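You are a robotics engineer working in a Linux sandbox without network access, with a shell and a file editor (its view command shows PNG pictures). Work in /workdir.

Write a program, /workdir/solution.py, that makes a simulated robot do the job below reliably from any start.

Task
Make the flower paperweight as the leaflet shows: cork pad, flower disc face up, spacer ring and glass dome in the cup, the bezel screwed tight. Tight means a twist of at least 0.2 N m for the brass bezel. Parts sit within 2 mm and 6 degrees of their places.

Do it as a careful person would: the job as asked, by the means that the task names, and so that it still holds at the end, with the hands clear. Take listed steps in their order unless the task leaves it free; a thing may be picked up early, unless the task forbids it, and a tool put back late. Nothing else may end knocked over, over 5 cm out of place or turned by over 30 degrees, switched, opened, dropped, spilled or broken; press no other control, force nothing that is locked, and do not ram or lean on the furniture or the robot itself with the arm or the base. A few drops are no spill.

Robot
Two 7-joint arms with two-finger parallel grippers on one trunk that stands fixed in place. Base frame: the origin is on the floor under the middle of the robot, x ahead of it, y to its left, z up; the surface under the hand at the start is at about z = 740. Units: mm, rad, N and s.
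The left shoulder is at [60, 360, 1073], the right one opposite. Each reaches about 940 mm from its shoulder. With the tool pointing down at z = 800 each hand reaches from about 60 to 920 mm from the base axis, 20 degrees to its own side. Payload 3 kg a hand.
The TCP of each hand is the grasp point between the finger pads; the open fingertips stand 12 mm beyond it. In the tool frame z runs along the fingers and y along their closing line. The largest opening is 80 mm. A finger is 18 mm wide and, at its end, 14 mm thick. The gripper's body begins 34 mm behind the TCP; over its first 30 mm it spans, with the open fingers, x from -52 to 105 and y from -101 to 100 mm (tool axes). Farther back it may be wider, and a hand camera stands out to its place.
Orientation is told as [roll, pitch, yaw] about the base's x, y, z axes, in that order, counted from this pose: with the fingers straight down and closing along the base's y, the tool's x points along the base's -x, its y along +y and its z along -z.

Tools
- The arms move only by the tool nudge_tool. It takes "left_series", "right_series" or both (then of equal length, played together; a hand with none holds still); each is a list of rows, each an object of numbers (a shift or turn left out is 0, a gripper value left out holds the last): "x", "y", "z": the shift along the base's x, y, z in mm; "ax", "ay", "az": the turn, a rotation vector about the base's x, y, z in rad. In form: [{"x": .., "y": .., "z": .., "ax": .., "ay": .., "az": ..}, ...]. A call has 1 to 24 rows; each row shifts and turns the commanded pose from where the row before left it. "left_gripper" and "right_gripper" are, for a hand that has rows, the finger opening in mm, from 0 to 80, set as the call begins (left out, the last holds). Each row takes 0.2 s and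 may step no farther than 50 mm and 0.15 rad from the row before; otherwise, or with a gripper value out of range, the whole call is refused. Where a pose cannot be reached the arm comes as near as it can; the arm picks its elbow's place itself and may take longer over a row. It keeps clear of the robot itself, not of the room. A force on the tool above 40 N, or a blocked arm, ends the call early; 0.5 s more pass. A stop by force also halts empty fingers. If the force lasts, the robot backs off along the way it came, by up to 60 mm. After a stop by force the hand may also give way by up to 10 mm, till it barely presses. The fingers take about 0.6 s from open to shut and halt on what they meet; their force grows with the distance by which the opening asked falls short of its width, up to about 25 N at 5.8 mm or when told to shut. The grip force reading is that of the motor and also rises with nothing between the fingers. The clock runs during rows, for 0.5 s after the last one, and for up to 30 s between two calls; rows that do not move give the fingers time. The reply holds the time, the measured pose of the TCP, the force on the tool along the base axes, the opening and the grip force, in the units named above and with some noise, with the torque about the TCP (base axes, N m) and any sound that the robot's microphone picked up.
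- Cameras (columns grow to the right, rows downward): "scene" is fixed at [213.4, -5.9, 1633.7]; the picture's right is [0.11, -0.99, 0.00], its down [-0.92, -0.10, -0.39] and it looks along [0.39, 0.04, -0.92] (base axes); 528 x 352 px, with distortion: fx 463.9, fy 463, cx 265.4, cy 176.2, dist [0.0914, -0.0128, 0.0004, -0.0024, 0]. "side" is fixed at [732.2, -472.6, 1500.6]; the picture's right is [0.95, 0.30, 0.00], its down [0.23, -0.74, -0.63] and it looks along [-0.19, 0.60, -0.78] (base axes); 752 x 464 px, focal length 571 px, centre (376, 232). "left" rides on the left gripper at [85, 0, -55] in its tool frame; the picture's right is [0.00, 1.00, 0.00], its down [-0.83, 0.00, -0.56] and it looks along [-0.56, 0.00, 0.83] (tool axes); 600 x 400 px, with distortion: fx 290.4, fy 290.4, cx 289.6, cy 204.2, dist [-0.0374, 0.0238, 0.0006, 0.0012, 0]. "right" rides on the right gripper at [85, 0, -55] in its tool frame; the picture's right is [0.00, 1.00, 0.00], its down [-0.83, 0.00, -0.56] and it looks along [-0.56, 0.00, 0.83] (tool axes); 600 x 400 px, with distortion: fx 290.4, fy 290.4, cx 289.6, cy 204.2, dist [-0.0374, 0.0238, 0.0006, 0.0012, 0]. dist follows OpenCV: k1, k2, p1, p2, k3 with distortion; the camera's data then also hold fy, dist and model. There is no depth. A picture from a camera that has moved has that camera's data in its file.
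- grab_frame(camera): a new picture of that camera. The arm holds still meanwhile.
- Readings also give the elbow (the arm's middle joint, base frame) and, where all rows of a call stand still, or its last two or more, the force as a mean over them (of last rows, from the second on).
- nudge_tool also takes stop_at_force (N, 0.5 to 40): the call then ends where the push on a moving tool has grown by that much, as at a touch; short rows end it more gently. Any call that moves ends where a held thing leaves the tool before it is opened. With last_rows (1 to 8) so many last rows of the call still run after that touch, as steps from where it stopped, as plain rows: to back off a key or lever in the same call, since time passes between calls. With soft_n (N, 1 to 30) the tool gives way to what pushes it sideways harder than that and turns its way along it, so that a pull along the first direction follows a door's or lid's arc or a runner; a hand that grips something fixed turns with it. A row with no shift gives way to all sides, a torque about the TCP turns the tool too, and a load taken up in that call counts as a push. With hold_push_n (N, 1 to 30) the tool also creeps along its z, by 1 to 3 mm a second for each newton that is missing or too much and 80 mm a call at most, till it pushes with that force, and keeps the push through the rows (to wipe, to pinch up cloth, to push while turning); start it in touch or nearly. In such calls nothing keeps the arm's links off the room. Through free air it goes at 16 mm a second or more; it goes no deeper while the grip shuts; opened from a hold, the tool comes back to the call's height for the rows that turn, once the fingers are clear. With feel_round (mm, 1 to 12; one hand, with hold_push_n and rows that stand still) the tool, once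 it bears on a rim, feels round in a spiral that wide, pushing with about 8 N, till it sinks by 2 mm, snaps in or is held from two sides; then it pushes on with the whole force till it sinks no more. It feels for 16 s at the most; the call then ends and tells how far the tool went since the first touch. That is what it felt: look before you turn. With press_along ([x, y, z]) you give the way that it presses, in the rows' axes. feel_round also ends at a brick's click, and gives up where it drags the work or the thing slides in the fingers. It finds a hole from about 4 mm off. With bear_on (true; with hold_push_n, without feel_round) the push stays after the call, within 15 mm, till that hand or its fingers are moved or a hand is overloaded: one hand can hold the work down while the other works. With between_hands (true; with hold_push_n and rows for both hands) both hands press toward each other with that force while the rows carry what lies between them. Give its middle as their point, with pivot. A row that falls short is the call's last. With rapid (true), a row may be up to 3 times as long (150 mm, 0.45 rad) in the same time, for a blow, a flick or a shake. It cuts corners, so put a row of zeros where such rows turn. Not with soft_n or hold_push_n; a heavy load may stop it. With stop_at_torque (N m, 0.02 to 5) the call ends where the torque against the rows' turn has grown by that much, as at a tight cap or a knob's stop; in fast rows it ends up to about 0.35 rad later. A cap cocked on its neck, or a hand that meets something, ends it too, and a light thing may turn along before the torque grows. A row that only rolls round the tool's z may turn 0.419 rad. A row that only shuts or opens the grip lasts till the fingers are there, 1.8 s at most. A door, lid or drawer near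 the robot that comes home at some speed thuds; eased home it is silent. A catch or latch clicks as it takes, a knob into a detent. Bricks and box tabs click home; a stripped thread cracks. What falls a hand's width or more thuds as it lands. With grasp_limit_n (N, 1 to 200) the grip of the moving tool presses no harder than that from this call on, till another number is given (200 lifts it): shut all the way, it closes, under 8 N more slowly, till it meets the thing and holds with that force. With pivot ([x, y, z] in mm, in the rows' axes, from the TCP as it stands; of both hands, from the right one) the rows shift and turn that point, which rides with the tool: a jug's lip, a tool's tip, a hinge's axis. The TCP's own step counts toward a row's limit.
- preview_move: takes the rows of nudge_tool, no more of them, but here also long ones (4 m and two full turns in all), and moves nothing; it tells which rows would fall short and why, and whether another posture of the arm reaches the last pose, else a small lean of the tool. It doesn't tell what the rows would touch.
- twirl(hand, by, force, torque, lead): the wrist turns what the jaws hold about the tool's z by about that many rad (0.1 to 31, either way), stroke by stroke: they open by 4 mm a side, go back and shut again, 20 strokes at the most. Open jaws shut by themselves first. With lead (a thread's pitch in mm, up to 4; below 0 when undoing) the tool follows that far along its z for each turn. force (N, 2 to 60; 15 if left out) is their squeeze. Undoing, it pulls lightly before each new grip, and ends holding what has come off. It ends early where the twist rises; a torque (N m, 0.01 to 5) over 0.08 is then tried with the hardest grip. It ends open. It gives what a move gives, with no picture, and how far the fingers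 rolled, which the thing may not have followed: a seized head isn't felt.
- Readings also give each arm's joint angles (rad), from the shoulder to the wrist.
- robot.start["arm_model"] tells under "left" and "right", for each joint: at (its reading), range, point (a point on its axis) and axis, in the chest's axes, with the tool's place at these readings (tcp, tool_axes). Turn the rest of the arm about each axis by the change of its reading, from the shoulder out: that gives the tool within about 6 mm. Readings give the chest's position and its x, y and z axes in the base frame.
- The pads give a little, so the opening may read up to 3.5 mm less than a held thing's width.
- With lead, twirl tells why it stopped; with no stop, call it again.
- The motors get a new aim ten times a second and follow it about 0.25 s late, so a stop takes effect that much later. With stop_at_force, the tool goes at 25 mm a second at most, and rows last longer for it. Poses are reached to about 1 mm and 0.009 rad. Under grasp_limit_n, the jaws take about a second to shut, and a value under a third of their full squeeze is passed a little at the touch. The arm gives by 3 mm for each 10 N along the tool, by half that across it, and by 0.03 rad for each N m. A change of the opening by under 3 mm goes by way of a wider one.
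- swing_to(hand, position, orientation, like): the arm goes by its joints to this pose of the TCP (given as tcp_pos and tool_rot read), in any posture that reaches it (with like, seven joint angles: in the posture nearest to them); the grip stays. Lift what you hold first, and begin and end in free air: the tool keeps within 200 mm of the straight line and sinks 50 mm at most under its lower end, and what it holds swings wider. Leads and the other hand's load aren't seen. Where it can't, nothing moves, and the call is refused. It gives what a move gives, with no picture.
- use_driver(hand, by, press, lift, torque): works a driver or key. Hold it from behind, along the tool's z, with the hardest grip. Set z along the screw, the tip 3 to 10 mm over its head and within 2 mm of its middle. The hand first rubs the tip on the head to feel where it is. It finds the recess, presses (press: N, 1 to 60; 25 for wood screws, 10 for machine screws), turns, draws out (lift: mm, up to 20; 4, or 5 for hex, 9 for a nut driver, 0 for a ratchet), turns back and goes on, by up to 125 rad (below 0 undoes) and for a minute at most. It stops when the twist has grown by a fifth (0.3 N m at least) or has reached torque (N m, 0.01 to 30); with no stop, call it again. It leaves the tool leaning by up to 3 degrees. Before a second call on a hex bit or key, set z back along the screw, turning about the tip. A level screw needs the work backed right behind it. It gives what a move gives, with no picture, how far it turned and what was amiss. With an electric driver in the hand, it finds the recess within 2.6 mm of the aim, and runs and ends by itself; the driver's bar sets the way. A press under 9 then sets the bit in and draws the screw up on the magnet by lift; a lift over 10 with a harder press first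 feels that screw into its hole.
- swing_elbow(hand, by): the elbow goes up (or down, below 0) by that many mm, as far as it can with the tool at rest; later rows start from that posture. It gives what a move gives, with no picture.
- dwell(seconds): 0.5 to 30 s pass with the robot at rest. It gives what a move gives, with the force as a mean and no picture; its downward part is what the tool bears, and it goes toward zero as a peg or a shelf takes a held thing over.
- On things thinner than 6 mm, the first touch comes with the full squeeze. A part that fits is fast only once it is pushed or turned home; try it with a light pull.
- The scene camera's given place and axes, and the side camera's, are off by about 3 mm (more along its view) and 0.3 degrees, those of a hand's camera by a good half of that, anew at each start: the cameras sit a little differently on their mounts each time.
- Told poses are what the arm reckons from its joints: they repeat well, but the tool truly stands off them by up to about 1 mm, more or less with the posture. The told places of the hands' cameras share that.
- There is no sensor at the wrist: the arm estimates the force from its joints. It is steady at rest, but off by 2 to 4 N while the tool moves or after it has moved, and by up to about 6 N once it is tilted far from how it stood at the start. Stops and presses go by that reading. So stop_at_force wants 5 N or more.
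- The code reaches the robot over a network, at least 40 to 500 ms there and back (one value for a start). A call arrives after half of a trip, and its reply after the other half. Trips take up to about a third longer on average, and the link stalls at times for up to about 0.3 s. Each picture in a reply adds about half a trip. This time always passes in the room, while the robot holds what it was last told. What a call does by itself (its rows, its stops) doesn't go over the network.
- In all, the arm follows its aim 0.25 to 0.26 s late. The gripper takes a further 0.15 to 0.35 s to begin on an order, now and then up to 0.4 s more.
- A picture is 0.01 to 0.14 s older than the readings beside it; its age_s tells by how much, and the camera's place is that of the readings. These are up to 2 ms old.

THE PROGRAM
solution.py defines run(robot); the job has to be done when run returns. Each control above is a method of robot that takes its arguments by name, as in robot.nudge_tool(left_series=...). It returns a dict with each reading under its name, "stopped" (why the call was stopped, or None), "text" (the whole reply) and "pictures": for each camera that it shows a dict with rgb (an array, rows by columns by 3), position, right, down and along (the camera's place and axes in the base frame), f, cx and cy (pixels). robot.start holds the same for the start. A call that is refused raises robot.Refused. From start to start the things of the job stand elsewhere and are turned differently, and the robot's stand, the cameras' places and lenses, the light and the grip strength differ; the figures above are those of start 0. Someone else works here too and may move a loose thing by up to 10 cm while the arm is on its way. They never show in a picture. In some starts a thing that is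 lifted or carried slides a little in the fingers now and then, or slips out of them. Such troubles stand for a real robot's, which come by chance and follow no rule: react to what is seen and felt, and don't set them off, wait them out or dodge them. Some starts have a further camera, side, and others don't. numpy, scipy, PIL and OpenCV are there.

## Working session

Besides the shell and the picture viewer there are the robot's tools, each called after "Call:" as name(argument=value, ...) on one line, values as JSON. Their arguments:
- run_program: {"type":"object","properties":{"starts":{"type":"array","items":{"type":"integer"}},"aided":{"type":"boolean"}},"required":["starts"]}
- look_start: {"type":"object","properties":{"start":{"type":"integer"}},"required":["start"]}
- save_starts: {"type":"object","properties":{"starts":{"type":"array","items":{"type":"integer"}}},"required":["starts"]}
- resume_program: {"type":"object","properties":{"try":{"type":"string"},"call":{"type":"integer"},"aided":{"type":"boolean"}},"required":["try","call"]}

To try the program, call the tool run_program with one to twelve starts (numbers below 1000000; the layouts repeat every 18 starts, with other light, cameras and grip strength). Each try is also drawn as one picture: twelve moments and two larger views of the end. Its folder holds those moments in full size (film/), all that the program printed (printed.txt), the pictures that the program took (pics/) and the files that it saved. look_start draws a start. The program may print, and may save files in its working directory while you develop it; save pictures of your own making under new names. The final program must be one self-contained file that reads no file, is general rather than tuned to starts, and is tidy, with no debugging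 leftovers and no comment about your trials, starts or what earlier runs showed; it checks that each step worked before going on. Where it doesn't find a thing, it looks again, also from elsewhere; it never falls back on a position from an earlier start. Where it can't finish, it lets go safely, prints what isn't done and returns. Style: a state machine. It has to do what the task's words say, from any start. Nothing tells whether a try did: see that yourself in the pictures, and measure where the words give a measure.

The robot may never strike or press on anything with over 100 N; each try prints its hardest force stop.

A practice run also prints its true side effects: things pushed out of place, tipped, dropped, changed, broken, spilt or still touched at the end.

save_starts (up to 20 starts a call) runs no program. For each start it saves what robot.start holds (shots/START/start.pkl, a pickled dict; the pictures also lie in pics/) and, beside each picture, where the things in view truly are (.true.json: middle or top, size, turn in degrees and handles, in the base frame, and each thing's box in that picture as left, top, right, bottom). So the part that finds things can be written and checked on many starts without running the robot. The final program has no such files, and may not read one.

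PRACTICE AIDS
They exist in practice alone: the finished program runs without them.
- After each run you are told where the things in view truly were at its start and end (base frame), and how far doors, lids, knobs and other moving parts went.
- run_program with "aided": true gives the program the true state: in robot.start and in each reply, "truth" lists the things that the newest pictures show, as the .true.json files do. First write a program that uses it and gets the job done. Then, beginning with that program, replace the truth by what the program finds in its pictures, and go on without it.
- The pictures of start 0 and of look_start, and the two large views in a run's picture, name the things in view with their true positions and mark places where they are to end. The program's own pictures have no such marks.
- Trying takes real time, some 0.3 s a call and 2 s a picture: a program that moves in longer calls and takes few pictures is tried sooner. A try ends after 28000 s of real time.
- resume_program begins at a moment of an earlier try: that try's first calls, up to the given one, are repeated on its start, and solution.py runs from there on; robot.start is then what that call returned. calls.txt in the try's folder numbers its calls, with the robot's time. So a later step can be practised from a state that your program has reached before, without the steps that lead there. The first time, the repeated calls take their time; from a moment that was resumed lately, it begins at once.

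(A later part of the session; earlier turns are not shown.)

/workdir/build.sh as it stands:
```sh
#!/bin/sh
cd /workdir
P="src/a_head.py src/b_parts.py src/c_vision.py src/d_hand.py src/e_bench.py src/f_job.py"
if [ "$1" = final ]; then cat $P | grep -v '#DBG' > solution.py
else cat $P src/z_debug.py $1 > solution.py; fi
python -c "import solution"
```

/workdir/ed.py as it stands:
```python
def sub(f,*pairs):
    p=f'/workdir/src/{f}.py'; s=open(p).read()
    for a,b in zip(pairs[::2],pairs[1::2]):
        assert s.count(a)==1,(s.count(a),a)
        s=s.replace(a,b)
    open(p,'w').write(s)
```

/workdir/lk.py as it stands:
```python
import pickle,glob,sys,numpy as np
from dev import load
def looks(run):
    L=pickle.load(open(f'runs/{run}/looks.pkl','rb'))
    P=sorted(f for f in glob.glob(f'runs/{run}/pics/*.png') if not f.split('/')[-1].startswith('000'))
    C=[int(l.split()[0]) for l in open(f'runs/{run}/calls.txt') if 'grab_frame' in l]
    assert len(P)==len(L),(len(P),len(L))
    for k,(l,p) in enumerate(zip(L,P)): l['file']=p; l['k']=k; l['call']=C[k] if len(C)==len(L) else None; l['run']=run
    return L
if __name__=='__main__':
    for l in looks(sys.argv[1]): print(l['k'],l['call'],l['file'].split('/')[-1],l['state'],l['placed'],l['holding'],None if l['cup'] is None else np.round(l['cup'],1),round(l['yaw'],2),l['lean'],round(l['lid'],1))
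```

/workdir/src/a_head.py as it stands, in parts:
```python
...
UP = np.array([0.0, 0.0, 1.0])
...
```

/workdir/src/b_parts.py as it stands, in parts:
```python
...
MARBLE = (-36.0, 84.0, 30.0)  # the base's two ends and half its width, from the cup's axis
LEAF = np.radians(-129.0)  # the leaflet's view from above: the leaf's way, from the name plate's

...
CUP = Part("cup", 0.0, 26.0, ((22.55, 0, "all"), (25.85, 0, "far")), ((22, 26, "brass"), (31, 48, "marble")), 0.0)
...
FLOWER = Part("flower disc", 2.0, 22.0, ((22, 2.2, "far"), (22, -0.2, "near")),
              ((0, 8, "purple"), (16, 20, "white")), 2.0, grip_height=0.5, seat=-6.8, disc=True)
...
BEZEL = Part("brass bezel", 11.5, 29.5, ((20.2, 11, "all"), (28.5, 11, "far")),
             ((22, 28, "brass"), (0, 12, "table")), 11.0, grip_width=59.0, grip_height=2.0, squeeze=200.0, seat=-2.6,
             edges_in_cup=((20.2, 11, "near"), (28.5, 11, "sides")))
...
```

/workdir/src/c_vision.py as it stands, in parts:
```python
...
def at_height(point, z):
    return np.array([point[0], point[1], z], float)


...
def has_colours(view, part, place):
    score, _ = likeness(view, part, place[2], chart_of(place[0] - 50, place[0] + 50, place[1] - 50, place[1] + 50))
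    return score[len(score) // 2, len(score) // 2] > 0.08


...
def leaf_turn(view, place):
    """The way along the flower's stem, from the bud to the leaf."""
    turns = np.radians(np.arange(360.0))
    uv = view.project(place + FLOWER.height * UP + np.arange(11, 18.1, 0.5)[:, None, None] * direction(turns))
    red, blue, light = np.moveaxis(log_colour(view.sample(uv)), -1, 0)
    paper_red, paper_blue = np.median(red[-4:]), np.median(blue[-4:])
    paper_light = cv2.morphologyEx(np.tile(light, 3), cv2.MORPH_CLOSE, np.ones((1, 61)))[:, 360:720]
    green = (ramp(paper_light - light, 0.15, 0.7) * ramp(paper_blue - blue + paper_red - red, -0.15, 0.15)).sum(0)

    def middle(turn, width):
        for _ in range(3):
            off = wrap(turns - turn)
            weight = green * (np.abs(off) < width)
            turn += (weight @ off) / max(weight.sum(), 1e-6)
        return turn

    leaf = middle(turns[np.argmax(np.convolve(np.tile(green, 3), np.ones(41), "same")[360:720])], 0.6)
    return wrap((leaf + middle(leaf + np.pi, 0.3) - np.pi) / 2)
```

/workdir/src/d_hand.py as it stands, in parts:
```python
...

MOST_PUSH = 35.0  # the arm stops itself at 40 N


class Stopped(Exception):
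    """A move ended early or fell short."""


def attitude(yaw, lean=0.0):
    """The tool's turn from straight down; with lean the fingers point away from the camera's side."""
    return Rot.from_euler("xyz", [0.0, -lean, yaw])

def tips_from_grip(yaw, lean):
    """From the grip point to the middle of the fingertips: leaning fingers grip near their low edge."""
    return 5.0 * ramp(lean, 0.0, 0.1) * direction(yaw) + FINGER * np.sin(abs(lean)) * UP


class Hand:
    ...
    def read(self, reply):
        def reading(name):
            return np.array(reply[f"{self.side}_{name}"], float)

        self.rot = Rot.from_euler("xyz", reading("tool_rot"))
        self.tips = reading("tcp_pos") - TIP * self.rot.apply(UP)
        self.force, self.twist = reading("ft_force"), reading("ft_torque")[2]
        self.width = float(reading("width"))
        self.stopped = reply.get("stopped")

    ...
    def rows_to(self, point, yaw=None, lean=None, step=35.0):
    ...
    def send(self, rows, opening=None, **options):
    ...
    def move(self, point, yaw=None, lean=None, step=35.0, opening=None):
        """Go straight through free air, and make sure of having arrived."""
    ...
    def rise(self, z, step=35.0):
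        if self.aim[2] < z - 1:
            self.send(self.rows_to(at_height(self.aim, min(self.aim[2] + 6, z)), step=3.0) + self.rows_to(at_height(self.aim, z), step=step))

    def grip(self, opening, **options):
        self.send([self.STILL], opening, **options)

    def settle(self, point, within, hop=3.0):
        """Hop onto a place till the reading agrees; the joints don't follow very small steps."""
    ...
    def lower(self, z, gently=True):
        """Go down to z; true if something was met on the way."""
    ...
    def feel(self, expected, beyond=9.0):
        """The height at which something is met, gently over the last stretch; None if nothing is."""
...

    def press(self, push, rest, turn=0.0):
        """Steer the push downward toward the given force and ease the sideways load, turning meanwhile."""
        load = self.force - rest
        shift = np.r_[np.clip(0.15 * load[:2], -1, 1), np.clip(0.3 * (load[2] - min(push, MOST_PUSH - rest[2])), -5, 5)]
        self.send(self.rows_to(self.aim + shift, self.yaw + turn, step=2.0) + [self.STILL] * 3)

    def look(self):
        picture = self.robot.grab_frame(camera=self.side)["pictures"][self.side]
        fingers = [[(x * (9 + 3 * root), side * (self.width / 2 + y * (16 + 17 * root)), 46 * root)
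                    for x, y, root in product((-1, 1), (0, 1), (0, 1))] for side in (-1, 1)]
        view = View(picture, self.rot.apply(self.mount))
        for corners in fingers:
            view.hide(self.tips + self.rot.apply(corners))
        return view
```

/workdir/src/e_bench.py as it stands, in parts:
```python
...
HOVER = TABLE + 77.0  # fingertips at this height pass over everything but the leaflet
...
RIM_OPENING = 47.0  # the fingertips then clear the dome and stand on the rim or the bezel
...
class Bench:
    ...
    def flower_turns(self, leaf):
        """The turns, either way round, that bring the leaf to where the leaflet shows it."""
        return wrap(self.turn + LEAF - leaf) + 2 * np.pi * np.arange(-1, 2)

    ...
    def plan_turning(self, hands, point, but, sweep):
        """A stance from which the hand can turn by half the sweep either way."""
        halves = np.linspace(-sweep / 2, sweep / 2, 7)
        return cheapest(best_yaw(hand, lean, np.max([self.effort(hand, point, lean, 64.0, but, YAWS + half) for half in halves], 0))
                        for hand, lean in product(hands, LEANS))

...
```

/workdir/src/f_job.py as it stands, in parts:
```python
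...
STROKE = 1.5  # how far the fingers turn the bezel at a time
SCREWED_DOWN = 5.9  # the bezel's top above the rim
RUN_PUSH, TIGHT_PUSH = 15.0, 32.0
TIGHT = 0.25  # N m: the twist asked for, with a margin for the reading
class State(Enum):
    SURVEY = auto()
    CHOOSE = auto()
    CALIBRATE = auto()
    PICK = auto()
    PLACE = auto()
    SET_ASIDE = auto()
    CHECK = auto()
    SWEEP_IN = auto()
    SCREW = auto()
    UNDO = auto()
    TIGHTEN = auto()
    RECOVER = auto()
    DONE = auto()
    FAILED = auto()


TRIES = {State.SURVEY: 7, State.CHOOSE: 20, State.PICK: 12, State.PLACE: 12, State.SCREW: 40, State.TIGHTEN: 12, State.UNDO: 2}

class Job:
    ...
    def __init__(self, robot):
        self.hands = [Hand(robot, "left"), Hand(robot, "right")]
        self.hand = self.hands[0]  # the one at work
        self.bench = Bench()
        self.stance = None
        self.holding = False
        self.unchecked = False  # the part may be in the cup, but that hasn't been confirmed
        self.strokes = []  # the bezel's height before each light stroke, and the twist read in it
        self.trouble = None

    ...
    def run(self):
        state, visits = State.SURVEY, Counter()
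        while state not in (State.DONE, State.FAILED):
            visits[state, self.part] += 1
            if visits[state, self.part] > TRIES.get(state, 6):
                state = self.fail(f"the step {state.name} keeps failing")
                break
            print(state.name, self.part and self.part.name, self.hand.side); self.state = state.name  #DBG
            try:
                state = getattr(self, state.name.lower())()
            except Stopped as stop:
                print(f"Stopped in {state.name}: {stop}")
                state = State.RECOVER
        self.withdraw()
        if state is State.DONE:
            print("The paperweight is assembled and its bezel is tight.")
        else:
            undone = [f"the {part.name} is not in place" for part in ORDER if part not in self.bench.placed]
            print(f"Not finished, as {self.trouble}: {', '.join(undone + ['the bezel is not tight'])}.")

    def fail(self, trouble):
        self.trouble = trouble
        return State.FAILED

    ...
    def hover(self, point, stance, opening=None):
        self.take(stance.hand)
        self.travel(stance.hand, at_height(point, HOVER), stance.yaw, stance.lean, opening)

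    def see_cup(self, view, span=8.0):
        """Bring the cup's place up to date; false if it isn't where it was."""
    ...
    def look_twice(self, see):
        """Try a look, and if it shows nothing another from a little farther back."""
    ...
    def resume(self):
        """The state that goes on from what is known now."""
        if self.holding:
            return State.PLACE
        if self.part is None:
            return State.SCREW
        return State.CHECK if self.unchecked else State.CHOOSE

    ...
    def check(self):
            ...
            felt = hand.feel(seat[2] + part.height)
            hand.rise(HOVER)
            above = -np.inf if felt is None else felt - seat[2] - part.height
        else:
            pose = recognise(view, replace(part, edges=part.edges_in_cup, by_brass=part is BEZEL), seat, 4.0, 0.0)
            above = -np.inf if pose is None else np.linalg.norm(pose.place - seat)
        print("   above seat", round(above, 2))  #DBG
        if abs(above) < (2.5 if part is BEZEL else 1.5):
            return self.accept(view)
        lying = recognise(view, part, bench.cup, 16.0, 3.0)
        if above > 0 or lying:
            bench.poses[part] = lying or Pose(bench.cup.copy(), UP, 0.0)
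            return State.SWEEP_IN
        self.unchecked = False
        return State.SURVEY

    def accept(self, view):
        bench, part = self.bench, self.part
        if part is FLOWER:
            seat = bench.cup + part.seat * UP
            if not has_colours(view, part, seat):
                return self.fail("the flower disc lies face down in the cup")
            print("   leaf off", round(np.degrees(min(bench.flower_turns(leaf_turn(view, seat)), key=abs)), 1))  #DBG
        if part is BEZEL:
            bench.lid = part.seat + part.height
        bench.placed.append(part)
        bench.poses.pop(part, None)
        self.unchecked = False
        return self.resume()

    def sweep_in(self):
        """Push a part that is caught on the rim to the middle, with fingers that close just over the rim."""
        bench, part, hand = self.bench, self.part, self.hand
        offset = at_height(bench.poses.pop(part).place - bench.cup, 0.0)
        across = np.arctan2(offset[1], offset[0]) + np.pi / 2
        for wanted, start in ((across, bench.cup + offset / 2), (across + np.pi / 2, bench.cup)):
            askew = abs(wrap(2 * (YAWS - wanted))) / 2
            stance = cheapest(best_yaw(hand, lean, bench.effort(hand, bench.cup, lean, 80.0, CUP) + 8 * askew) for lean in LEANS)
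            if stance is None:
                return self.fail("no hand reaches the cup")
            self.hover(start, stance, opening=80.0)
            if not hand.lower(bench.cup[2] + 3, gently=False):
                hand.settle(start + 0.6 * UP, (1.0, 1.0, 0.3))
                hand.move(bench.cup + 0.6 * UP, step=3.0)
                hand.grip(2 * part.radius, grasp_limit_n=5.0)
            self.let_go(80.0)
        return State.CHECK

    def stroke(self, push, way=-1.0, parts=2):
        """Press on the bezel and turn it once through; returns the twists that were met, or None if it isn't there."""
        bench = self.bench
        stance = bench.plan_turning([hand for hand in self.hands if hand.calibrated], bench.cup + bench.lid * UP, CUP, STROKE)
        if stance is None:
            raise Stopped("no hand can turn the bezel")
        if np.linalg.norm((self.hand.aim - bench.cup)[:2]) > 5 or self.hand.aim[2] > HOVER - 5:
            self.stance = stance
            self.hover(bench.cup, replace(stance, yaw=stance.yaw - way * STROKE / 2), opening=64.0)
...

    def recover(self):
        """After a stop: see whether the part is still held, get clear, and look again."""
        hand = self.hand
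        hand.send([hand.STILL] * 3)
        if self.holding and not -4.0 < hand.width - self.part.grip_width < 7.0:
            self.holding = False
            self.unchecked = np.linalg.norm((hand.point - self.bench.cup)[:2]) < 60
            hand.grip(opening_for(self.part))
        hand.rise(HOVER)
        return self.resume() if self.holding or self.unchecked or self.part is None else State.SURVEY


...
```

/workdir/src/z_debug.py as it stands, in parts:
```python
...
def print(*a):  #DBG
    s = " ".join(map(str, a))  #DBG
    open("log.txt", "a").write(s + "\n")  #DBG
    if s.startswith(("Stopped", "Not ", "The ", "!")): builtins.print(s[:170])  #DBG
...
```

```bash
cd /workdir && python lk.py 019_start23 | sed -n '12,26p'; python lk.py 019_start25 | sed -n '12,26p' | grep -E "PICK|PLACE"; sed -n '/PICK flower/,/CHOOSE spacer/p' runs/019_start25/log.txt | grep -v look| cut -c1-120 | sed -n '7,22p'
```

```text
11 53 068_left.png PICK 1 False [627.   -3.2 775. ] -0.52 0.0 0.0
12 67 086_left.png SURVEY 1 False [627.   -3.2 775. ] 0.0 0.0 0.0
13 69 088_right.png SURVEY 1 False [627.   -3.2 775. ] 0.0 0.0 0.0
14 71 090_left.png SURVEY 1 False [627.   -3.2 775. ] 0.0 0.0 0.0
15 73 093_right.png SURVEY 1 False [627.   -3.2 775. ] 0.0 0.0 0.0
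16 76 097_left.png PICK 1 False [626.   -2.5 775. ] -1.48 0.0 0.0
17 90 114_left.png SURVEY 1 False [626.   -2.5 775. ] 0.0 0.0 0.0
18 92 117_right.png SURVEY 1 False [626.   -2.5 775. ] 0.0 0.0 0.0
19 94 119_left.png SURVEY 1 False [626.   -2.5 775. ] 0.0 0.0 0.0
20 96 121_right.png SURVEY 1 False [626.   -2.5 775. ] 0.0 0.0 0.0
21 99 125_left.png PICK 1 False [626.   -2.6 775. ] -0.79 0.0 0.0
22 109 136_left.png PLACE 1 True [626.   -2.6 775. ] -1.9 0.0 0.0
23 120 149_left.png CHECK 1 False [626.6  -3.  775. ] -1.93 0.0 0.0
24 126 156_left.png PICK 2 False [626.8  -2.9 775.4] -0.31 0.0 0.0
25 139 171_left.png PLACE 2 True [626.8  -2.9 775.4] -0.31 0.0 0.0
14 42 052_left.png PICK 0 False [566.8 -51.9 775.5] 0.0 0.0 0.0
15 51 063_left.png PLACE 0 True [566.8 -51.9 775.5] 0.0 0.0 0.0
17 68 084_left.png PICK 1 False [567.  -52.  775.6] 0.0 0.0 0.0
22 92 114_left.png PICK 1 False [566.6 -51.5 775.6] -1.7 0.0 0.0
23 103 127_left.png PLACE 1 True [566.6 -51.5 775.6] -0.47 0.0 0.0
25 116 142_left.png PICK 2 False [566.8 -51.9 775.5] 0.0 0.0 0.0
PLACE flower disc left
Stopped in PLACE: stopped in row 10 (left hand): the held thing left the tool; the commanded pose is now the measured on
RECOVER flower disc left
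SURVEY flower disc left
   cup [567. -52. 775.] 0.213 leaflet 800.0
   flower disc [570. 116. 740.] 0.775
   spacer ring [717. 163. 752.] 0.232
   glass dome [723. -97. 740.] 0.273
   brass bezel [ 695. -225.  740.] 0.725
CHOOSE flower disc left
PICK flower disc left
   see flower disc 0.97 [570.1 114.  738.4] 0.0
   stance -2.01 0.0 0.5 492
   felt [570.33 114.15 740.4 ] [1.  0.  1.4]
   settle 2 [-0.67 -0.47 -0.1 ] [ 0.005 -0.002  0.003]
   grip 42.8
```

```bash
cd /workdir && python - <<'E'
import cv2,numpy as np
d='runs/019_start23/pics/'
ims=[cv2.imread(d+f)[::-1,::-1] for f in('086_left.png','097_left.png','114_left.png','125_left.png')]
cv2.imwrite('/tmp/a.png',np.vstack([np.hstack(ims[:2]),np.hstack(ims[2:])]))
E
```

```text
(no output)
```

View /tmp/a.png

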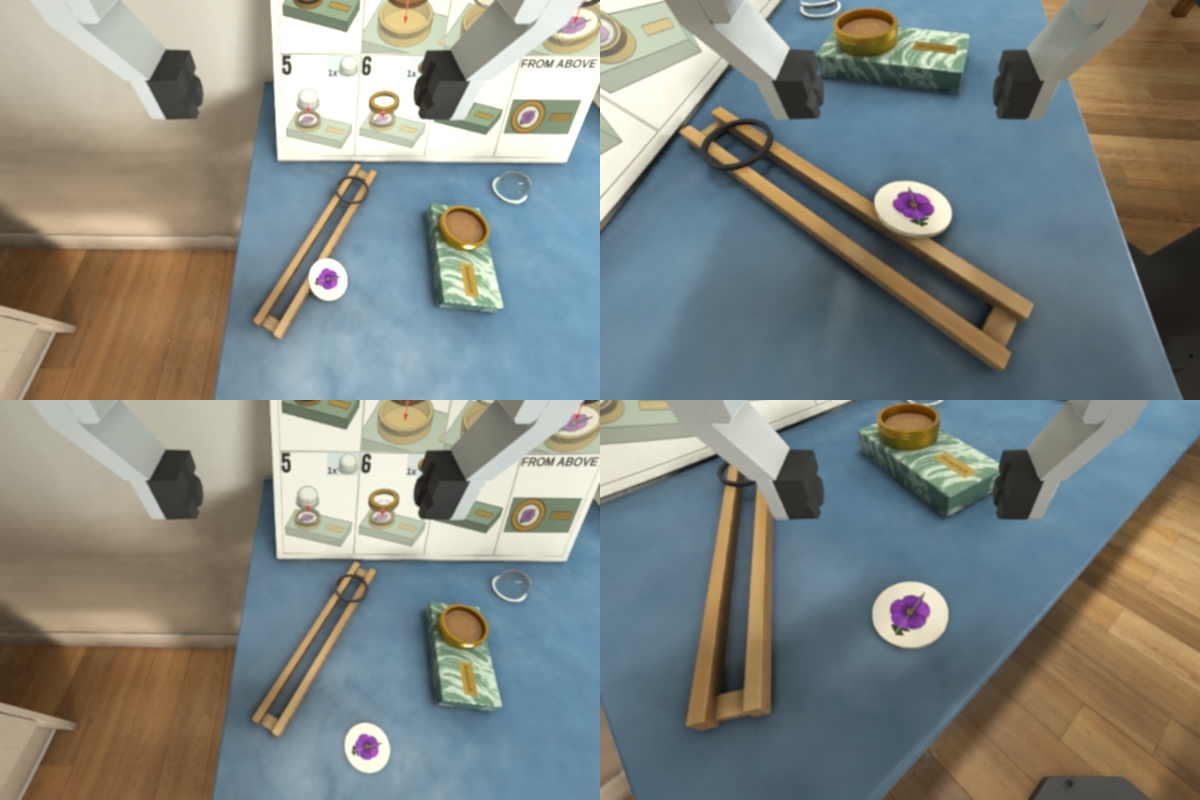

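```bash
cd /workdir && python - <<'E'
from ed import sub
sub('c_vision','np.arange(11, 18.1, 0.5)','np.arange(11, 17.6, 0.5)')
sub('b_parts','np.radians(-129.0)','np.radians(-131.4)')
s=open('src/d_hand.py').read()
a=s.index('    def press('); b=s.index('    def look(')
s=s[:a]+'''    def press(self, push, rest):
        """From a touch, build up a downward push, easing the sideways load that comes with it."""
        for _ in range(1 + int(push / 8)):
            load = self.force - rest
            shift = np.r_[np.clip(0.2 * load[:2], -2, 2), np.clip(0.3 * (load[2] - push), -5, 5)]
            self.send(self.rows_to(self.aim + shift, step=2.0) + [self.STILL] * 3)

    def twirl(self, turn, twist=None):
        """Turn about the upright; with a twist given, slowly, and true as soon as that twist is met."""
        if twist is None:
            self.send(self.rows_to(self.aim, self.yaw + turn))
            return False
        lean = self.lean
        rows = [row for yaw in self.yaw + np.linspace(0, turn, 21)[1:] for row in self.rows_to(self.aim, yaw)]
        try:
            self.send(rows, stop_at_torque=twist)
        except Stopped as stop:
            if "torque grew" not in str(stop):
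                raise
            self.send(self.rows_to(self.aim, lean=lean))
            return True
        return False

'''+s[b:]
s=s.replace('''MOST_PUSH = 35.0  # the arm stops itself at 40 N


''','').replace('''    """A move ended early or fell short."""
''','''    """A move ended early or fell short."""


class Lost(Exception):
    """A thing is not where it was."""
''').replace('''        self.force, self.twist = reading("ft_force"), reading("ft_torque")[2]
        self.width = float(reading("width"))
''','''        self.force, self.width = reading("ft_force"), float(reading("width"))
        self.twist = reading("ft_torque")[2]  #DBG
''').replace('def twirl(','def turn(')
open('src/d_hand.py','w').write(s)
s=open('src/f_job.py').read()
a=s.index('    def stroke('); b=s.index('    def recover(')
s=s[:a]+'''    def stroke(self, push, turn, twist=None):
        """Press the fingertips on the bezel and turn them; true if they meet the given twist."""
        bench = self.bench
        if np.linalg.norm((self.hand.aim - bench.cup)[:2]) > 8 or self.hand.aim[2] > HOVER - 5:
            self.stance = bench.plan_turning([hand for hand in self.hands if hand.calibrated], bench.cup + bench.lid * UP, CUP, STROKE)
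            if self.stance is None:
                raise Stopped("no hand can turn the bezel")
            self.hover(bench.cup, replace(self.stance, yaw=self.stance.yaw - turn / 2), opening=64.0)
            if not self.look_twice(self.see_cup):
                raise Lost
            self.hand.move(at_height(bench.cup, HOVER), opening=RIM_OPENING)
            if self.hand.lower(bench.cup[2] + bench.lid + 5, gently=False):
                raise Lost
        else:
            self.hand.move(self.hand.aim, self.stance.yaw - turn / 2, self.stance.lean)
            self.see_cup(self.hand.look(), span=3.0)
        hand, top = self.hand, bench.cup + bench.lid * UP
        hand.send(hand.rows_to(top + 2.0 * UP) + [hand.STILL] * 3)
        rest = hand.force
        felt = hand.feel(top[2])
        if felt is None:
            raise Lost
        bench.lid = felt - bench.cup[2]
        hand.press(push, rest)
        f0, t0, y0 = hand.force - rest, hand.twist, hand.yaw  #DBG
        met = hand.turn(turn, twist)
        print("   lid", round(bench.lid, 2), f0, t0, "->", hand.force - rest, hand.twist, twist, met, round(hand.yaw - y0, 2), "base", np.round(bench.cup, 1), round(np.degrees(bench.turn), 1))  #DBG
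        hand.send(hand.rows_to(at_height(bench.cup, felt + 5), step=5.0))
        return met

    def screw(self):
        """One stroke with a light push, till the bezel is down on the dome's flange."""
        self.stroke(RUN_PUSH, -STROKE)
        if len(self.lids) in (1, 3): self.stroke(TIGHT_PUSH, -STROKE / 2, TIGHT)  #DBG
        self.lids.append(self.bench.lid)
        stalled = len(self.lids) > 4 and self.lids[-5] - self.lids[-1] < 0.5
        return State.TIGHTEN if stalled or self.bench.lid < SCREWED_DOWN + 0.4 else State.SCREW

    def undo(self):
        """The bezel has stopped short of its seat: turn it back, so that the thread can take anew."""
        for _ in range(3):
            self.stroke(TIGHT_PUSH, STROKE)
        self.lids.clear()
        return State.SCREW

    def tighten(self):
        """One stroke with a hard push, and a second one that has to meet the full twist."""
        self.stroke(TIGHT_PUSH, -STROKE)
        if not self.stroke(TIGHT_PUSH, -STROKE / 2, TIGHT):
            return State.TIGHTEN
        for limit in (0.32, 0.4): self.stroke(TIGHT_PUSH, -STROKE / 2, limit)  #DBG
        return State.DONE if self.bench.lid < SCREWED_DOWN + 1.5 else State.UNDO

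'''+s[b:]
a=s.index('    def accept('); b=s.index('    def sweep_in(')
s=s[:a]+'''    def accept(self):
        bench, part = self.bench, self.part
        if part is BEZEL:
            bench.lid = part.seat + part.height
        bench.placed.append(part)
        bench.poses.pop(part, None)
        self.unchecked = False
        return self.resume()

    def orient(self):
        """Turn the flower disc where it lies, under fingertips that rest lightly on it, till it is as the leaflet shows."""
        bench, hand = self.bench, self.hand
        hand.grip(64.0)
        view = hand.look()
        if not self.see_cup(view):
            raise Lost
        seat = bench.cup + FLOWER.seat * UP
        if not has_colours(view, FLOWER, seat):
            return self.fail("the flower disc lies face down in the cup")
        turn = min(bench.flower_turns(leaf_turn(view, seat)), key=abs)
        print("   leaf off", round(np.degrees(turn), 1))  #DBG
        turn = np.clip(1.25 * turn, -STROKE, STROKE)  # the disc lags behind the fingers
        stance = bench.plan_turning([hand], bench.cup, CUP, abs(turn))
        if abs(turn) < 0.07 or stance is None:
            return self.accept()
        centred = bench.cup - tips_from_grip(stance.yaw, stance.lean)
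        self.hover(centred, replace(stance, yaw=stance.yaw - turn / 2), opening=6.0)
        hand.settle(at_height(centred, bench.cup[2] + 2), (0.5, 0.5, 1.5))
        rest = hand.force
        if hand.feel(seat[2] + FLOWER.height) is not None:
            hand.press(8.0, rest)
            hand.turn(turn)
        hand.rise(HOVER)
        return State.ORIENT

'''+s[b:]
open('src/f_job.py','w').write(s)
sub('f_job',
'            return self.accept(view)\n','            return State.ORIENT if part is FLOWER else self.accept()\n',
'    SWEEP_IN = auto()\n','    SWEEP_IN = auto()\n    ORIENT = auto()\n',
'RUN_PUSH, TIGHT_PUSH = 15.0, 32.0','RUN_PUSH, TIGHT_PUSH = 15.0, 29.0',
'State.SCREW: 40, State.TIGHTEN: 12,','State.ORIENT: 12, State.SCREW: 40,',
'''        self.strokes = []  # the bezel's height before each light stroke, and the twist read in it
''','''        self.lids = []  # the bezel's height before each light stroke
''',
'''                state = State.RECOVER
''','''                state = State.RECOVER
            except Lost:
                state = State.SURVEY
''',
'''            print("The paperweight is assembled and its bezel is tight.")''','''            print(f"The paperweight is assembled; its bezel is down on its seat and withstands a twist of {TIGHT} N m.")''')
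E
./build.sh
```

```text
(no output)
```

Call:
run_program(starts=[36,37,40,42,46,47,49,50,51,52,39,44])

```text
start 36: the program ran to its end; ended at 537 s after 323 calls; force stops 0; side effects: none; picture: runs/022_start36/film.png
truly, at the start (base frame, mm): marble base middle [630.0, -59.0, 757.0], turned -133.0 degrees; cork pad middle [607.0, 180.0, 754.0], turned -107.0 degrees; flower disc middle [535.0, 202.0, 753.0], turned -107.0 degrees; spacer ring middle [679.0, 157.0, 753.0], turned -107.0 degrees; glass dome middle [672.0, -184.0, 755.0], turned -8.0 degrees; brass bezel middle [529.0, -207.0, 746.0], turned -144.0 degrees; disc rest middle [607.0, 180.0, 746.0], turned -107.0 degrees; letter t block middle [630.0, -320.0, 752.0], turned -93.0 degrees; letter h block middle [635.0, -385.0, 752.0], turned -86.0 degrees; fern block middle [706.0, -355.0, 752.0], turned -88.0 degrees; letter n block middle [560.0, -385.0, 752.0], turned -92.0 degrees; leaflet middle [844.0, 10.0, 873.0], turned -90.0 degrees; type chase middle [650.0, -530.0, 747.0], turned -90.0 degrees; leaflet middle [847.0, -530.0, 873.0], turned -90.0 degrees
truly, at the end (base frame, mm): marble base middle [632.0, -61.0, 757.0], turned -134.0 degrees; cork pad middle [648.0, -44.0, 765.0], turned -104.0 degrees; flower disc middle [648.0, -44.0, 769.0], turned -134.0 degrees; spacer ring middle [649.0, -43.0, 772.0], turned -99.0 degrees; glass dome middle [648.0, -44.0, 788.0], turned -9.0 degrees; brass bezel middle [648.0, -44.0, 775.0], turned -145.0 degrees; letter n block middle [560.0, -385.0, 752.0], turned -92.0 degrees; letter h block middle [635.0, -385.0, 752.0], turned -86.0 degrees; type chase middle [650.0, -530.0, 747.0], turned -90.0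 degrees; letter t block middle [630.0, -320.0, 752.0], turned -93.0 degrees; fern block middle [706.0, -355.0, 752.0], turned -88.0 degrees; disc rest middle [607.0, 179.0, 746.0], turned -107.0 degrees; daisy block middle [706.0, -695.0, 752.0], turned -88.0 degrees; leaflet middle [847.0, -530.0, 873.0], turned -90.0 degrees
Stopped in PLACE: stopped in row 6 (right hand): the held thing left the tool; the commanded pose is now the measured one
The paperweight is assembled; its bezel is down on its seat and withstands a twist of 0.25 N m.
! time 536.7

start 37: the program ran to its end; ended at 616 s after 327 calls; force stops 0; side effects: none; picture: runs/022_start37/film.png
truly, at the start (base frame, mm): marble base middle [686.0, -65.0, 757.0], turned 175.0 degrees; cork pad middle [660.0, 58.0, 754.0], turned -111.0 degrees; flower disc middle [590.0, 85.0, 753.0], turned -111.0 degrees; spacer ring middle [730.0, 32.0, 753.0], turned -111.0 degrees; glass dome middle [564.0, -88.0, 755.0], turned 74.0 degrees; brass bezel middle [605.0, -230.0, 746.0], turned 56.0 degrees; letter n block middle [610.0, -435.0, 752.0], turned -92.0 degrees; letter t block middle [680.0, -370.0, 752.0], turned -93.0 degrees; letter h block middle [685.0, -435.0, 752.0], turned -86.0 degrees; fern block middle [756.0, -405.0, 752.0], turned -88.0 degrees; disc rest middle [660.0, 58.0, 746.0], turned -111.0 degrees
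truly, at the end (base frame, mm): marble base middle [689.0, -63.0, 757.0], turned 174.0 degrees; cork pad middle [714.0, -65.0, 765.0], turned -130.0 degrees; flower disc middle [714.0, -65.0, 769.0], turned 173.0 degrees; spacer ring middle [713.0, -64.0, 772.0], turned -111.0 degrees; glass dome middle [713.0, -65.0, 788.0], turned 73.0 degrees; brass bezel middle [713.0, -65.0, 775.0], turned 56.0 degrees; letter n block middle [610.0, -435.0, 752.0], turned -92.0 degrees; letter h block middle [685.0, -435.0, 752.0], turned -86.0 degrees; letter t block middle [680.0, -370.0, 752.0], turned -93.0 degrees; type chase middle [700.0, -580.0, 747.0], turned -90.0 degrees; fern block middle [756.0, -405.0, 752.0], turned -88.0 degrees
Stopped in PLACE: stopped in row 2 (left hand): the held thing left the tool; the commanded pose is now the measured one
The paperweight is assembled; its bezel is down on its seat and withstands a twist of 0.25 N m.
! time 615.6

start 40: the program ran to its end; ended at 485 s after 279 calls; force stops 0; side effects: none; picture: runs/022_start40/film.png
truly, at the start (base frame, mm): marble base middle [788.0, -12.0, 757.0], turned -33.0 degrees; cork pad middle [757.0, 136.0, 754.0], turned -89.0 degrees; flower disc middle [682.0, 134.0, 753.0], turned -89.0 degrees; spacer ring middle [832.0, 137.0, 753.0], turned -89.0 degrees; glass dome middle [801.0, -251.0, 755.0], turned 62.0 degrees; brass bezel middle [687.0, -216.0, 746.0], turned 35.0 degrees; letter n block middle [710.0, -385.0, 752.0], turned -92.0 degrees; letter t block middle [780.0, -320.0, 752.0], turned -93.0 degrees; letter h block middle [785.0, -385.0, 752.0], turned -86.0 degrees; fern block middle [856.0, -355.0, 752.0], turned -88.0 degrees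; type chase middle [800.0, -530.0, 747.0], turned -90.0 degrees; disc rest middle [757.0, 136.0, 746.0], turned -89.0 degrees
truly, at the end (base frame, mm): marble base middle [790.0, -13.0, 757.0], turned -34.0 degrees; cork pad middle [770.0, 0.0, 765.0], turned -109.0 degrees; flower disc middle [770.0, 0.0, 769.0], turned -31.0 degrees; spacer ring middle [769.0, 0.0, 772.0], turned -102.0 degrees; glass dome middle [769.0, 0.0, 788.0], turned 74.0 degrees; brass bezel middle [770.0, 0.0, 775.0], turned 42.0 degrees; letter n block middle [710.0, -385.0, 752.0], turned -92.0 degrees; letter h block middle [785.0, -385.0, 752.0], turned -86.0 degrees; letter t block middle [780.0, -320.0, 752.0], turned -93.0 degrees; type chase middle [800.0, -530.0, 747.0], turned -90.0 degrees
The paperweight is assembled; its bezel is down on its seat and withstands a twist of 0.25 N m.
! time 485.4

start 42: the program ran to its end; ended at 630 s after 361 calls; force stops 2, the hardest at 40 N; side effects: none; picture: runs/022_start42/film.png
truly, at the start (base frame, mm): marble base middle [640.0, -26.0, 757.0], turned 53.0 degrees; cork pad middle [603.0, 225.0, 754.0], turned -103.0 degrees; flower disc middle [530.0, 243.0, 753.0], turned -103.0 degrees; spacer ring middle [675.0, 208.0, 753.0], turned -103.0 degrees; glass dome middle [527.0, 113.0, 755.0], turned -100.0 degrees; brass bezel middle [514.0, -54.0, 746.0], turned 132.0 degrees; letter t block middle [630.0, -270.0, 752.0], turned -93.0 degrees; fern block middle [706.0, -305.0, 752.0], turned -88.0 degrees; disc rest middle [603.0, 225.0, 746.0], turned -103.0 degrees; letter h block middle [635.0, -335.0, 752.0], turned -86.0 degrees; letter n block middle [560.0, -335.0, 752.0],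 turned -92.0 degrees; leaflet middle [850.0, 43.0, 873.0], turned -90.0 degrees
truly, at the end (base frame, mm): marble base middle [644.0, -28.0, 757.0], turned 54.0 degrees; cork pad middle [629.0, -48.0, 765.0], turned -103.0 degrees; flower disc middle [630.0, -48.0, 769.0], turned 56.0 degrees; spacer ring middle [629.0, -48.0, 772.0], turned -103.0 degrees; glass dome middle [629.0, -48.0, 788.0], turned -100.0 degrees; brass bezel middle [629.0, -48.0, 775.0], turned 131.0 degrees; letter n block middle [560.0, -335.0, 752.0], turned -92.0 degrees; type chase middle [650.0, -480.0, 747.0], turned -90.0 degrees; letter h block middle [635.0, -335.0, 752.0], turned -86.0 degrees; letter t block middle [630.0, -270.0, 752.0], turned -93.0 degrees; disc rest middle [603.0, 225.0, 746.0], turned -103.0 degrees; fern block middle [706.0, -305.0, 752.0], turned -88.0 degrees; daisy block middle [706.0, -645.0, 752.0], turned -88.0 degrees; leaflet middle [847.0, -480.0, 873.0], turned -90.0 degrees
Stopped in PICK: the glass dome is not in the fingers
Stopped in TIGHTEN: stopped in row 7 (left hand): the force on the tool passed its limit at 40 N (the readings are from after the stop); the commanded pose is now the mea
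Stopped in TIGHTEN: stopped in row 7 (left hand): the force on the tool passed its limit at 40 N (the readings are from after the stop); the commanded pose is now the mea
The paperweight is assembled; its bezel is down on its seat and withstands a twist of 0.25 N m.
! time 629.6

start 46: the program ran to its end; ended at 619 s after 364 calls; force stops 1, the hardest at 40 N; side effects: none; picture: runs/022_start46/film.png
truly, at the start (base frame, mm): marble base middle [773.0, -24.0, 757.0], turned -93.0 degrees; cork pad middle [705.0, 193.0, 754.0], turned -74.0 degrees; flower disc middle [633.0, 172.0, 753.0], turned -74.0 degrees; spacer ring middle [777.0, 214.0, 753.0], turned -74.0 degrees; glass dome middle [629.0, 48.0, 755.0], turned -71.0 degrees; brass bezel middle [745.0, -141.0, 746.0], turned 66.0 degrees; disc rest middle [705.0, 193.0, 746.0], turned -74.0 degrees; letter t block middle [730.0, -320.0, 752.0], turned -93.0 degrees; letter n block middle [660.0, -385.0, 752.0], turned -92.0 degrees; letter h block middle [735.0, -385.0, 752.0], turned -86.0 degrees; fern block middle [806.0, -355.0, 752.0], turned -88.0 degrees
truly, at the end (base frame, mm): marble base middle [773.0, 68.0, 757.0], turned -89.0 degrees; cork pad middle [773.0, 91.0, 765.0], turned -72.0 degrees; flower disc middle [773.0, 92.0, 769.0], turned -88.0 degrees; spacer ring middle [772.0, 92.0, 772.0], turned -65.0 degrees; glass dome middle [772.0, 91.0, 788.0], turned -74.0 degrees; brass bezel middle [772.0, 92.0, 775.0], turned 65.0 degrees; letter n block middle [660.0, -385.0, 752.0], turned -92.0 degrees; letter h block middle [735.0, -385.0, 752.0], turned -86.0 degrees; letter t block middle [730.0, -320.0, 752.0], turned -93.0 degrees;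 type chase middle [750.0, -530.0, 747.0], turned -90.0 degrees; disc rest middle [706.0, 193.0, 746.0], turned -74.0 degrees; fern block middle [806.0, -355.0, 752.0], turned -88.0 degrees
Stopped in TIGHTEN: stopped in row 8 (left hand): the force on the tool passed its limit at 40 N (the readings are from after the stop); the commanded pose is now the mea
The paperweight is assembled; its bezel is down on its seat and withstands a twist of 0.25 N m.
! time 618.8

start 47: the program ran to its end; ended at 628 s after 351 calls; force stops 0; side effects: none; picture: runs/022_start47/film.png
truly, at the start (base frame, mm): marble base middle [718.0, -118.0, 757.0], turned -144.0 degrees; cork pad middle [712.0, 200.0, 754.0], turned -76.0 degrees; flower disc middle [639.0, 182.0, 753.0], turned -76.0 degrees; spacer ring middle [785.0, 218.0, 753.0], turned -76.0 degrees; glass dome middle [729.0, 13.0, 755.0], turned -114.0 degrees; brass bezel middle [629.0, 77.0, 746.0], turned 137.0 degrees; letter n block middle [660.0, -335.0, 752.0], turned -92.0 degrees; letter t block middle [730.0, -270.0, 752.0], turned -93.0 degrees; disc rest middle [712.0, 200.0, 746.0], turned -76.0 degrees; letter h block middle [735.0, -335.0, 752.0], turned -86.0 degrees; fern block middle [806.0, -305.0, 752.0], turned -88.0 degrees; type chase middle [750.0, -480.0, 747.0], turned -90.0 degrees; leaflet middle [950.0, 52.0, 873.0], turned -90.0 degrees
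truly, at the end (base frame, mm): marble base middle [719.0, -116.0, 757.0], turned -145.0 degrees; cork pad middle [740.0, -103.0, 765.0], turned -125.0 degrees; flower disc middle [739.0, -103.0, 769.0], turned -145.0 degrees; spacer ring middle [740.0, -102.0, 772.0], turned -113.0 degrees; glass dome middle [740.0, -102.0, 788.0], turned -115.0 degrees; brass bezel middle [739.0, -103.0, 775.0], turned 136.0 degrees; letter n block middle [660.0, -335.0, 752.0], turned -92.0 degrees; type chase middle [750.0, -480.0, 747.0], turned -90.0 degrees; letter h block middle [735.0, -335.0, 752.0], turned -86.0 degrees; letter t block middle [730.0, -270.0, 752.0], turned -93.0 degrees; disc rest middle [712.0, 200.0, 746.0], turned -76.0 degrees
The paperweight is assembled; its bezel is down on its seat and withstands a twist of 0.25 N m.
! time 627.8

start 49: the program ran to its end; ended at 686 s after 340 calls; force stops 1, the hardest at 40 N; side effects: none; picture: runs/022_start49/film.png
truly, at the start (base frame, mm): marble base middle [573.0, -43.0, 757.0], turned 143.0 degrees; cork pad middle [596.0, 140.0, 754.0], turned -62.0 degrees; flower disc middle [530.0, 104.0, 753.0], turned -62.0 degrees; spacer ring middle [662.0, 176.0, 753.0], turned -62.0 degrees; glass dome middle [503.0, -194.0, 755.0], turned -147.0 degrees; brass bezel middle [699.0, -215.0, 746.0], turned -96.0 degrees; disc rest middle [596.0, 140.0, 746.0], turned -62.0 degrees; letter t block middle [630.0, -320.0, 752.0], turned -93.0 degrees; letter n block middle [560.0, -385.0, 752.0], turned -92.0 degrees; letter h block middle [635.0, -385.0, 752.0], turned -86.0 degrees; fern block middle [706.0, -355.0, 752.0], turned -88.0 degrees; leaflet middle [844.0,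 10.0, 873.0], turned -90.0 degrees; type chase middle [650.0, -530.0, 747.0], turned -90.0 degrees; leaflet middle [847.0, -530.0, 873.0], turned -90.0 degrees
truly, at the end (base frame, mm): marble base middle [575.0, -41.0, 757.0], turned 142.0 degrees; cork pad middle [594.0, -56.0, 765.0], turned -67.0 degrees; flower disc middle [594.0, -57.0, 769.0], turned 141.0 degrees; spacer ring middle [594.0, -57.0, 772.0], turned -62.0 degrees; glass dome middle [594.0, -57.0, 788.0], turned -148.0 degrees; brass bezel middle [594.0, -56.0, 775.0], turned -96.0 degrees; letter n block middle [560.0, -385.0, 752.0], turned -92.0 degrees; letter h block middle [635.0, -385.0, 752.0], turned -86.0 degrees; type chase middle [650.0, -530.0, 747.0], turned -90.0 degrees; letter t block middle [630.0, -320.0, 752.0], turned -93.0 degrees; fern block middle [706.0, -355.0, 752.0], turned -88.0 degrees; disc rest middle [596.0, 140.0, 746.0], turned -62.0 degrees; daisy block middle [706.0, -695.0, 752.0], turned -88.0 degrees; leaflet middle [847.0, -530.0, 873.0], turned -90.0 degrees
Stopped in TIGHTEN: stopped in row 3 (right hand): the force on the tool passed its limit at 40 N (the readings are from after the stop); the commanded pose is now the me
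The paperweight is assembled; its bezel is down on its seat and withstands a twist of 0.25 N m.
! time 685.5

start 50: the program ran to its end; ended at 513 s after 298 calls; force stops 0; side effects: none; picture: runs/022_start50/film.png
truly, at the start (base frame, mm): marble base middle [757.0, -105.0, 757.0], turned -62.0 degrees; cork pad middle [769.0, 71.0, 754.0], turned -73.0 degrees; flower disc middle [697.0, 49.0, 753.0], turned -73.0 degrees; spacer ring middle [840.0, 93.0, 753.0], turned -73.0 degrees; glass dome middle [710.0, -251.0, 755.0], turned -34.0 degrees; brass bezel middle [640.0, -125.0, 746.0], turned 45.0 degrees; disc rest middle [769.0, 71.0, 746.0], turned -73.0 degrees; letter n block middle [710.0, -435.0, 752.0], turned -92.0 degrees; letter t block middle [780.0, -370.0, 752.0], turned -93.0 degrees; letter h block middle [785.0, -435.0, 752.0], turned -86.0 degrees
truly, at the end (base frame, mm): marble base middle [760.0, -104.0, 757.0], turned -64.0 degrees; cork pad middle [749.0, -82.0, 765.0], turned -122.0 degrees; flower disc middle [750.0, -82.0, 769.0], turned -64.0 degrees; spacer ring middle [749.0, -82.0, 772.0], turned -111.0 degrees; glass dome middle [749.0, -83.0, 788.0], turned -36.0 degrees; brass bezel middle [749.0, -82.0, 775.0], turned 43.0 degrees; letter n block middle [710.0, -435.0, 752.0], turned -92.0 degrees; letter h block middle [785.0, -435.0, 752.0], turned -86.0 degrees; letter t block middle [780.0, -370.0, 752.0], turned -93.0 degrees
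The paperweight is assembled; its bezel is down on its seat and withstands a twist of 0.25 N m.
! time 513.0

start 51: the program ran to its end; ended at 733 s after 382 calls; force stops 6, the hardest at 40 N; side effects: none; picture: runs/022_start51/film.png
truly, at the start (base frame, mm): marble base middle [676.0, -198.0, 757.0], turned -67.0 degrees; cork pad middle [650.0, 190.0, 754.0], turned -98.0 degrees; flower disc middle [575.0, 200.0, 753.0], turned -98.0 degrees; spacer ring middle [724.0, 179.0, 753.0], turned -98.0 degrees; glass dome middle [691.0, -64.0, 755.0], turned -122.0 degrees; brass bezel middle [567.0, 80.0, 746.0], turned 137.0 degrees; letter n block middle [610.0, -385.0, 752.0], turned -92.0 degrees; letter t block middle [680.0, -320.0, 752.0], turned -93.0 degrees; letter h block middle [685.0, -385.0, 752.0], turned -86.0 degrees; disc rest middle [650.0, 190.0, 746.0], turned -98.0 degrees; fern block middle [756.0, -355.0, 752.0], turned -88.0 degrees; type chase middle [700.0, -530.0, 747.0], turned -90.0 degrees; leaflet middle [894.0, 10.0, 873.0], turned -90.0 degrees
truly, at the end (base frame, mm): marble base middle [678.0, -196.0, 757.0], turned -69.0 degrees; cork pad middle [669.0, -173.0, 765.0], turned -140.0 degrees; flower disc middle [670.0, -174.0, 769.0], turned -68.0 degrees; spacer ring middle [669.0, -174.0, 772.0], turned -130.0 degrees; glass dome middle [669.0, -174.0, 788.0], turned -124.0 degrees; brass bezel middle [669.0, -174.0, 775.0], turned 137.0 degrees; letter n block middle [610.0, -385.0, 752.0], turned -92.0 degrees; letter h block middle [685.0, -385.0, 752.0], turned -86.0 degrees; letter t block middle [680.0, -320.0, 752.0], turned -93.0 degrees; type chase middle [700.0, -530.0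, 747.0], turned -90.0 degrees; fern block middle [756.0, -355.0, 752.0], turned -88.0 degrees; disc rest middle [650.0, 190.0, 746.0], turned -98.0 degrees
Stopped in TIGHTEN: stopped in row 10 (right hand): the force on the tool passed its limit at 40 N (the readings are from after the stop); the commanded pose is now the m
Stopped in TIGHTEN: stopped in row 4 (right hand): the force on the tool passed its limit at 40 N (the readings are from after the stop); the commanded pose is now the me
Stopped in TIGHTEN: stopped in row 3 (right hand): the force on the tool passed its limit at 40 N (the readings are from after the stop); the commanded pose is now the me
Stopped in TIGHTEN: stopped in row 3 (right hand): the force on the tool passed its limit at 40 N (the readings are from after the stop); the commanded pose is now the me
Stopped in TIGHTEN: stopped in row 5 (right hand): the force on the tool passed its limit at 40 N (the readings are from after the stop); the commanded pose is now the me
Stopped in TIGHTEN: stopped in row 8 (right hand): the force on the tool passed its limit at 40 N (the readings are from after the stop); the commanded pose is now the me
Not finished, as the step TIGHTEN keeps failing: the bezel is not tight.
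! time 733.0

start 52: the program ran to its end; ended at 391 s after 185 calls; force stops 0; side effects: none; picture: runs/022_start52/film.png
truly, at the start (base frame, mm): marble base middle [747.0, 90.0, 757.0], turned 101.0 degrees; cork pad middle [760.0, 229.0, 754.0], turned -96.0 degrees; flower disc middle [686.0, 236.0, 753.0], turned -96.0 degrees; spacer ring middle [835.0, 221.0, 753.0], turned -96.0 degrees; glass dome middle [840.0, -110.0, 755.0], turned 62.0 degrees; brass bezel middle [693.0, -32.0, 746.0], turned -140.0 degrees; letter n block middle [710.0, -285.0, 752.0], turned -92.0 degrees; letter t block middle [780.0, -220.0, 752.0], turned -93.0 degrees; letter h block middle [785.0, -285.0, 752.0], turned -86.0 degrees; fern block middle [856.0, -255.0, 752.0], turned -88.0 degrees; disc rest middle [760.0, 229.0, 746.0], turned -96.0 degrees; type chase middle [800.0, -430.0, 747.0], turned -90.0 degrees
truly, at the end (base frame, mm): marble base middle [746.0, 90.0, 757.0], turned 101.0 degrees; cork pad middle [759.0, 201.0, 750.0], turned -113.0 degrees; flower disc middle [686.0, 236.0, 753.0], turned -96.0 degrees; spacer ring middle [835.0, 221.0, 753.0], turned -96.0 degrees; glass dome middle [840.0, -110.0, 755.0], turned 62.0 degrees; brass bezel middle [693.0, -32.0, 746.0], turned -140.0 degrees; letter n block middle [710.0, -285.0, 752.0], turned -92.0 degrees; type chase middle [800.0, -430.0, 747.0], turned -90.0 degrees
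Stopped in PLACE: stopped in row 6 (left hand): the held thing left the tool; the commanded pose is now the measured one
Not finished, as the step CHECK keeps failing: the cork pad is not in place, the flower disc is not in place, the spacer ring is not in place, the glass dome is not in pl
! time 390.7

start 39: the program ran to its end; ended at 597 s after 292 calls; force stops 0; side effects: none; picture: runs/022_start39/film.png
truly, at the start (base frame, mm): marble base middle [673.0, 39.0, 757.0], turned -141.0 degrees; cork pad middle [710.0, 194.0, 754.0], turned -92.0 degrees; flower disc middle [635.0, 197.0, 753.0], turned -92.0 degrees; spacer ring middle [785.0, 192.0, 753.0], turned -92.0 degrees; glass dome middle [665.0, -194.0, 755.0], turned -140.0 degrees; brass bezel middle [643.0, -101.0, 746.0], turned 55.0 degrees; letter n block middle [660.0, -335.0, 752.0], turned -92.0 degrees; letter t block middle [730.0, -270.0, 752.0], turned -93.0 degrees; letter h block middle [735.0, -335.0, 752.0], turned -86.0 degrees; disc rest middle [710.0, 194.0, 746.0], turned -92.0 degrees; fern block middle [806.0, -305.0, 752.0], turned -88.0 degrees; type chase middle [750.0, -480.0, 747.0], turned -90.0 degrees
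truly, at the end (base frame, mm): marble base middle [675.0, 41.0, 757.0], turned -141.0 degrees; cork pad middle [693.0, 56.0, 765.0], turned -93.0 degrees; flower disc middle [694.0, 56.0, 769.0], turned -141.0 degrees; spacer ring middle [694.0, 55.0, 772.0], turned -93.0 degrees; glass dome middle [694.0, 56.0, 788.0], turned -141.0 degrees; brass bezel middle [694.0, 56.0, 775.0], turned 54.0 degrees; letter n block middle [660.0, -335.0, 752.0], turned -92.0 degrees; type chase middle [750.0, -480.0, 747.0], turned -90.0 degrees; letter h block middle [735.0, -335.0, 752.0], turned -86.0 degrees; letter t block middle [730.0, -270.0, 752.0], turned -93.0 degrees; disc rest middle [710.0, 194.0, 746.0], turned -92.0 degrees
The paperweight is assembled; its bezel is down on its seat and withstands a twist of 0.25 N m.
! time 596.8

start 44: the program ran to its end; ended at 725 s after 385 calls; force stops 1, the hardest at 40 N; side effects: none; picture: runs/022_start44/film.png
truly, at the start (base frame, mm): marble base middle [696.0, 112.0, 757.0], turned -129.0 degrees; cork pad middle [716.0, 252.0, 754.0], turned -76.0 degrees; flower disc middle [643.0, 234.0, 753.0], turned -76.0 degrees; spacer ring middle [788.0, 271.0, 753.0], turned -76.0 degrees; glass dome middle [763.0, -44.0, 755.0], turned 77.0 degrees; brass bezel middle [642.0, -18.0, 746.0], turned -141.0 degrees; letter n block middle [660.0, -285.0, 752.0], turned -92.0 degrees; letter t block middle [730.0, -220.0, 752.0], turned -93.0 degrees; letter h block middle [735.0, -285.0, 752.0], turned -86.0 degrees; fern block middle [806.0, -255.0, 752.0], turned -88.0 degrees; disc rest middle [716.0, 252.0, 746.0], turned -76.0 degrees; type chase middle [750.0, -430.0, 747.0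], turned -90.0 degrees
truly, at the end (base frame, mm): marble base middle [701.0, 111.0, 757.0], turned -132.0 degrees; cork pad middle [717.0, 128.0, 765.0], turned -79.0 degrees; flower disc middle [717.0, 128.0, 769.0], turned -132.0 degrees; spacer ring middle [717.0, 128.0, 772.0], turned -78.0 degrees; glass dome middle [717.0, 128.0, 788.0], turned 75.0 degrees; brass bezel middle [717.0, 129.0, 775.0], turned -142.0 degrees; letter n block middle [660.0, -285.0, 752.0], turned -92.0 degrees; type chase middle [750.0, -430.0, 747.0], turned -90.0 degrees; letter h block middle [735.0, -285.0, 752.0], turned -86.0 degrees; disc rest middle [716.0, 252.0, 746.0], turned -76.0 degrees; letter t block middle [730.0, -220.0, 752.0], turned -93.0 degrees
Stopped in TIGHTEN: stopped in row 5 (left hand): the force on the tool passed its limit at 40 N (the readings are from after the stop); the commanded pose is now the mea
The paperweight is assembled; its bezel is down on its seat and withstands a twist of 0.25 N m.
! time 724.9
```

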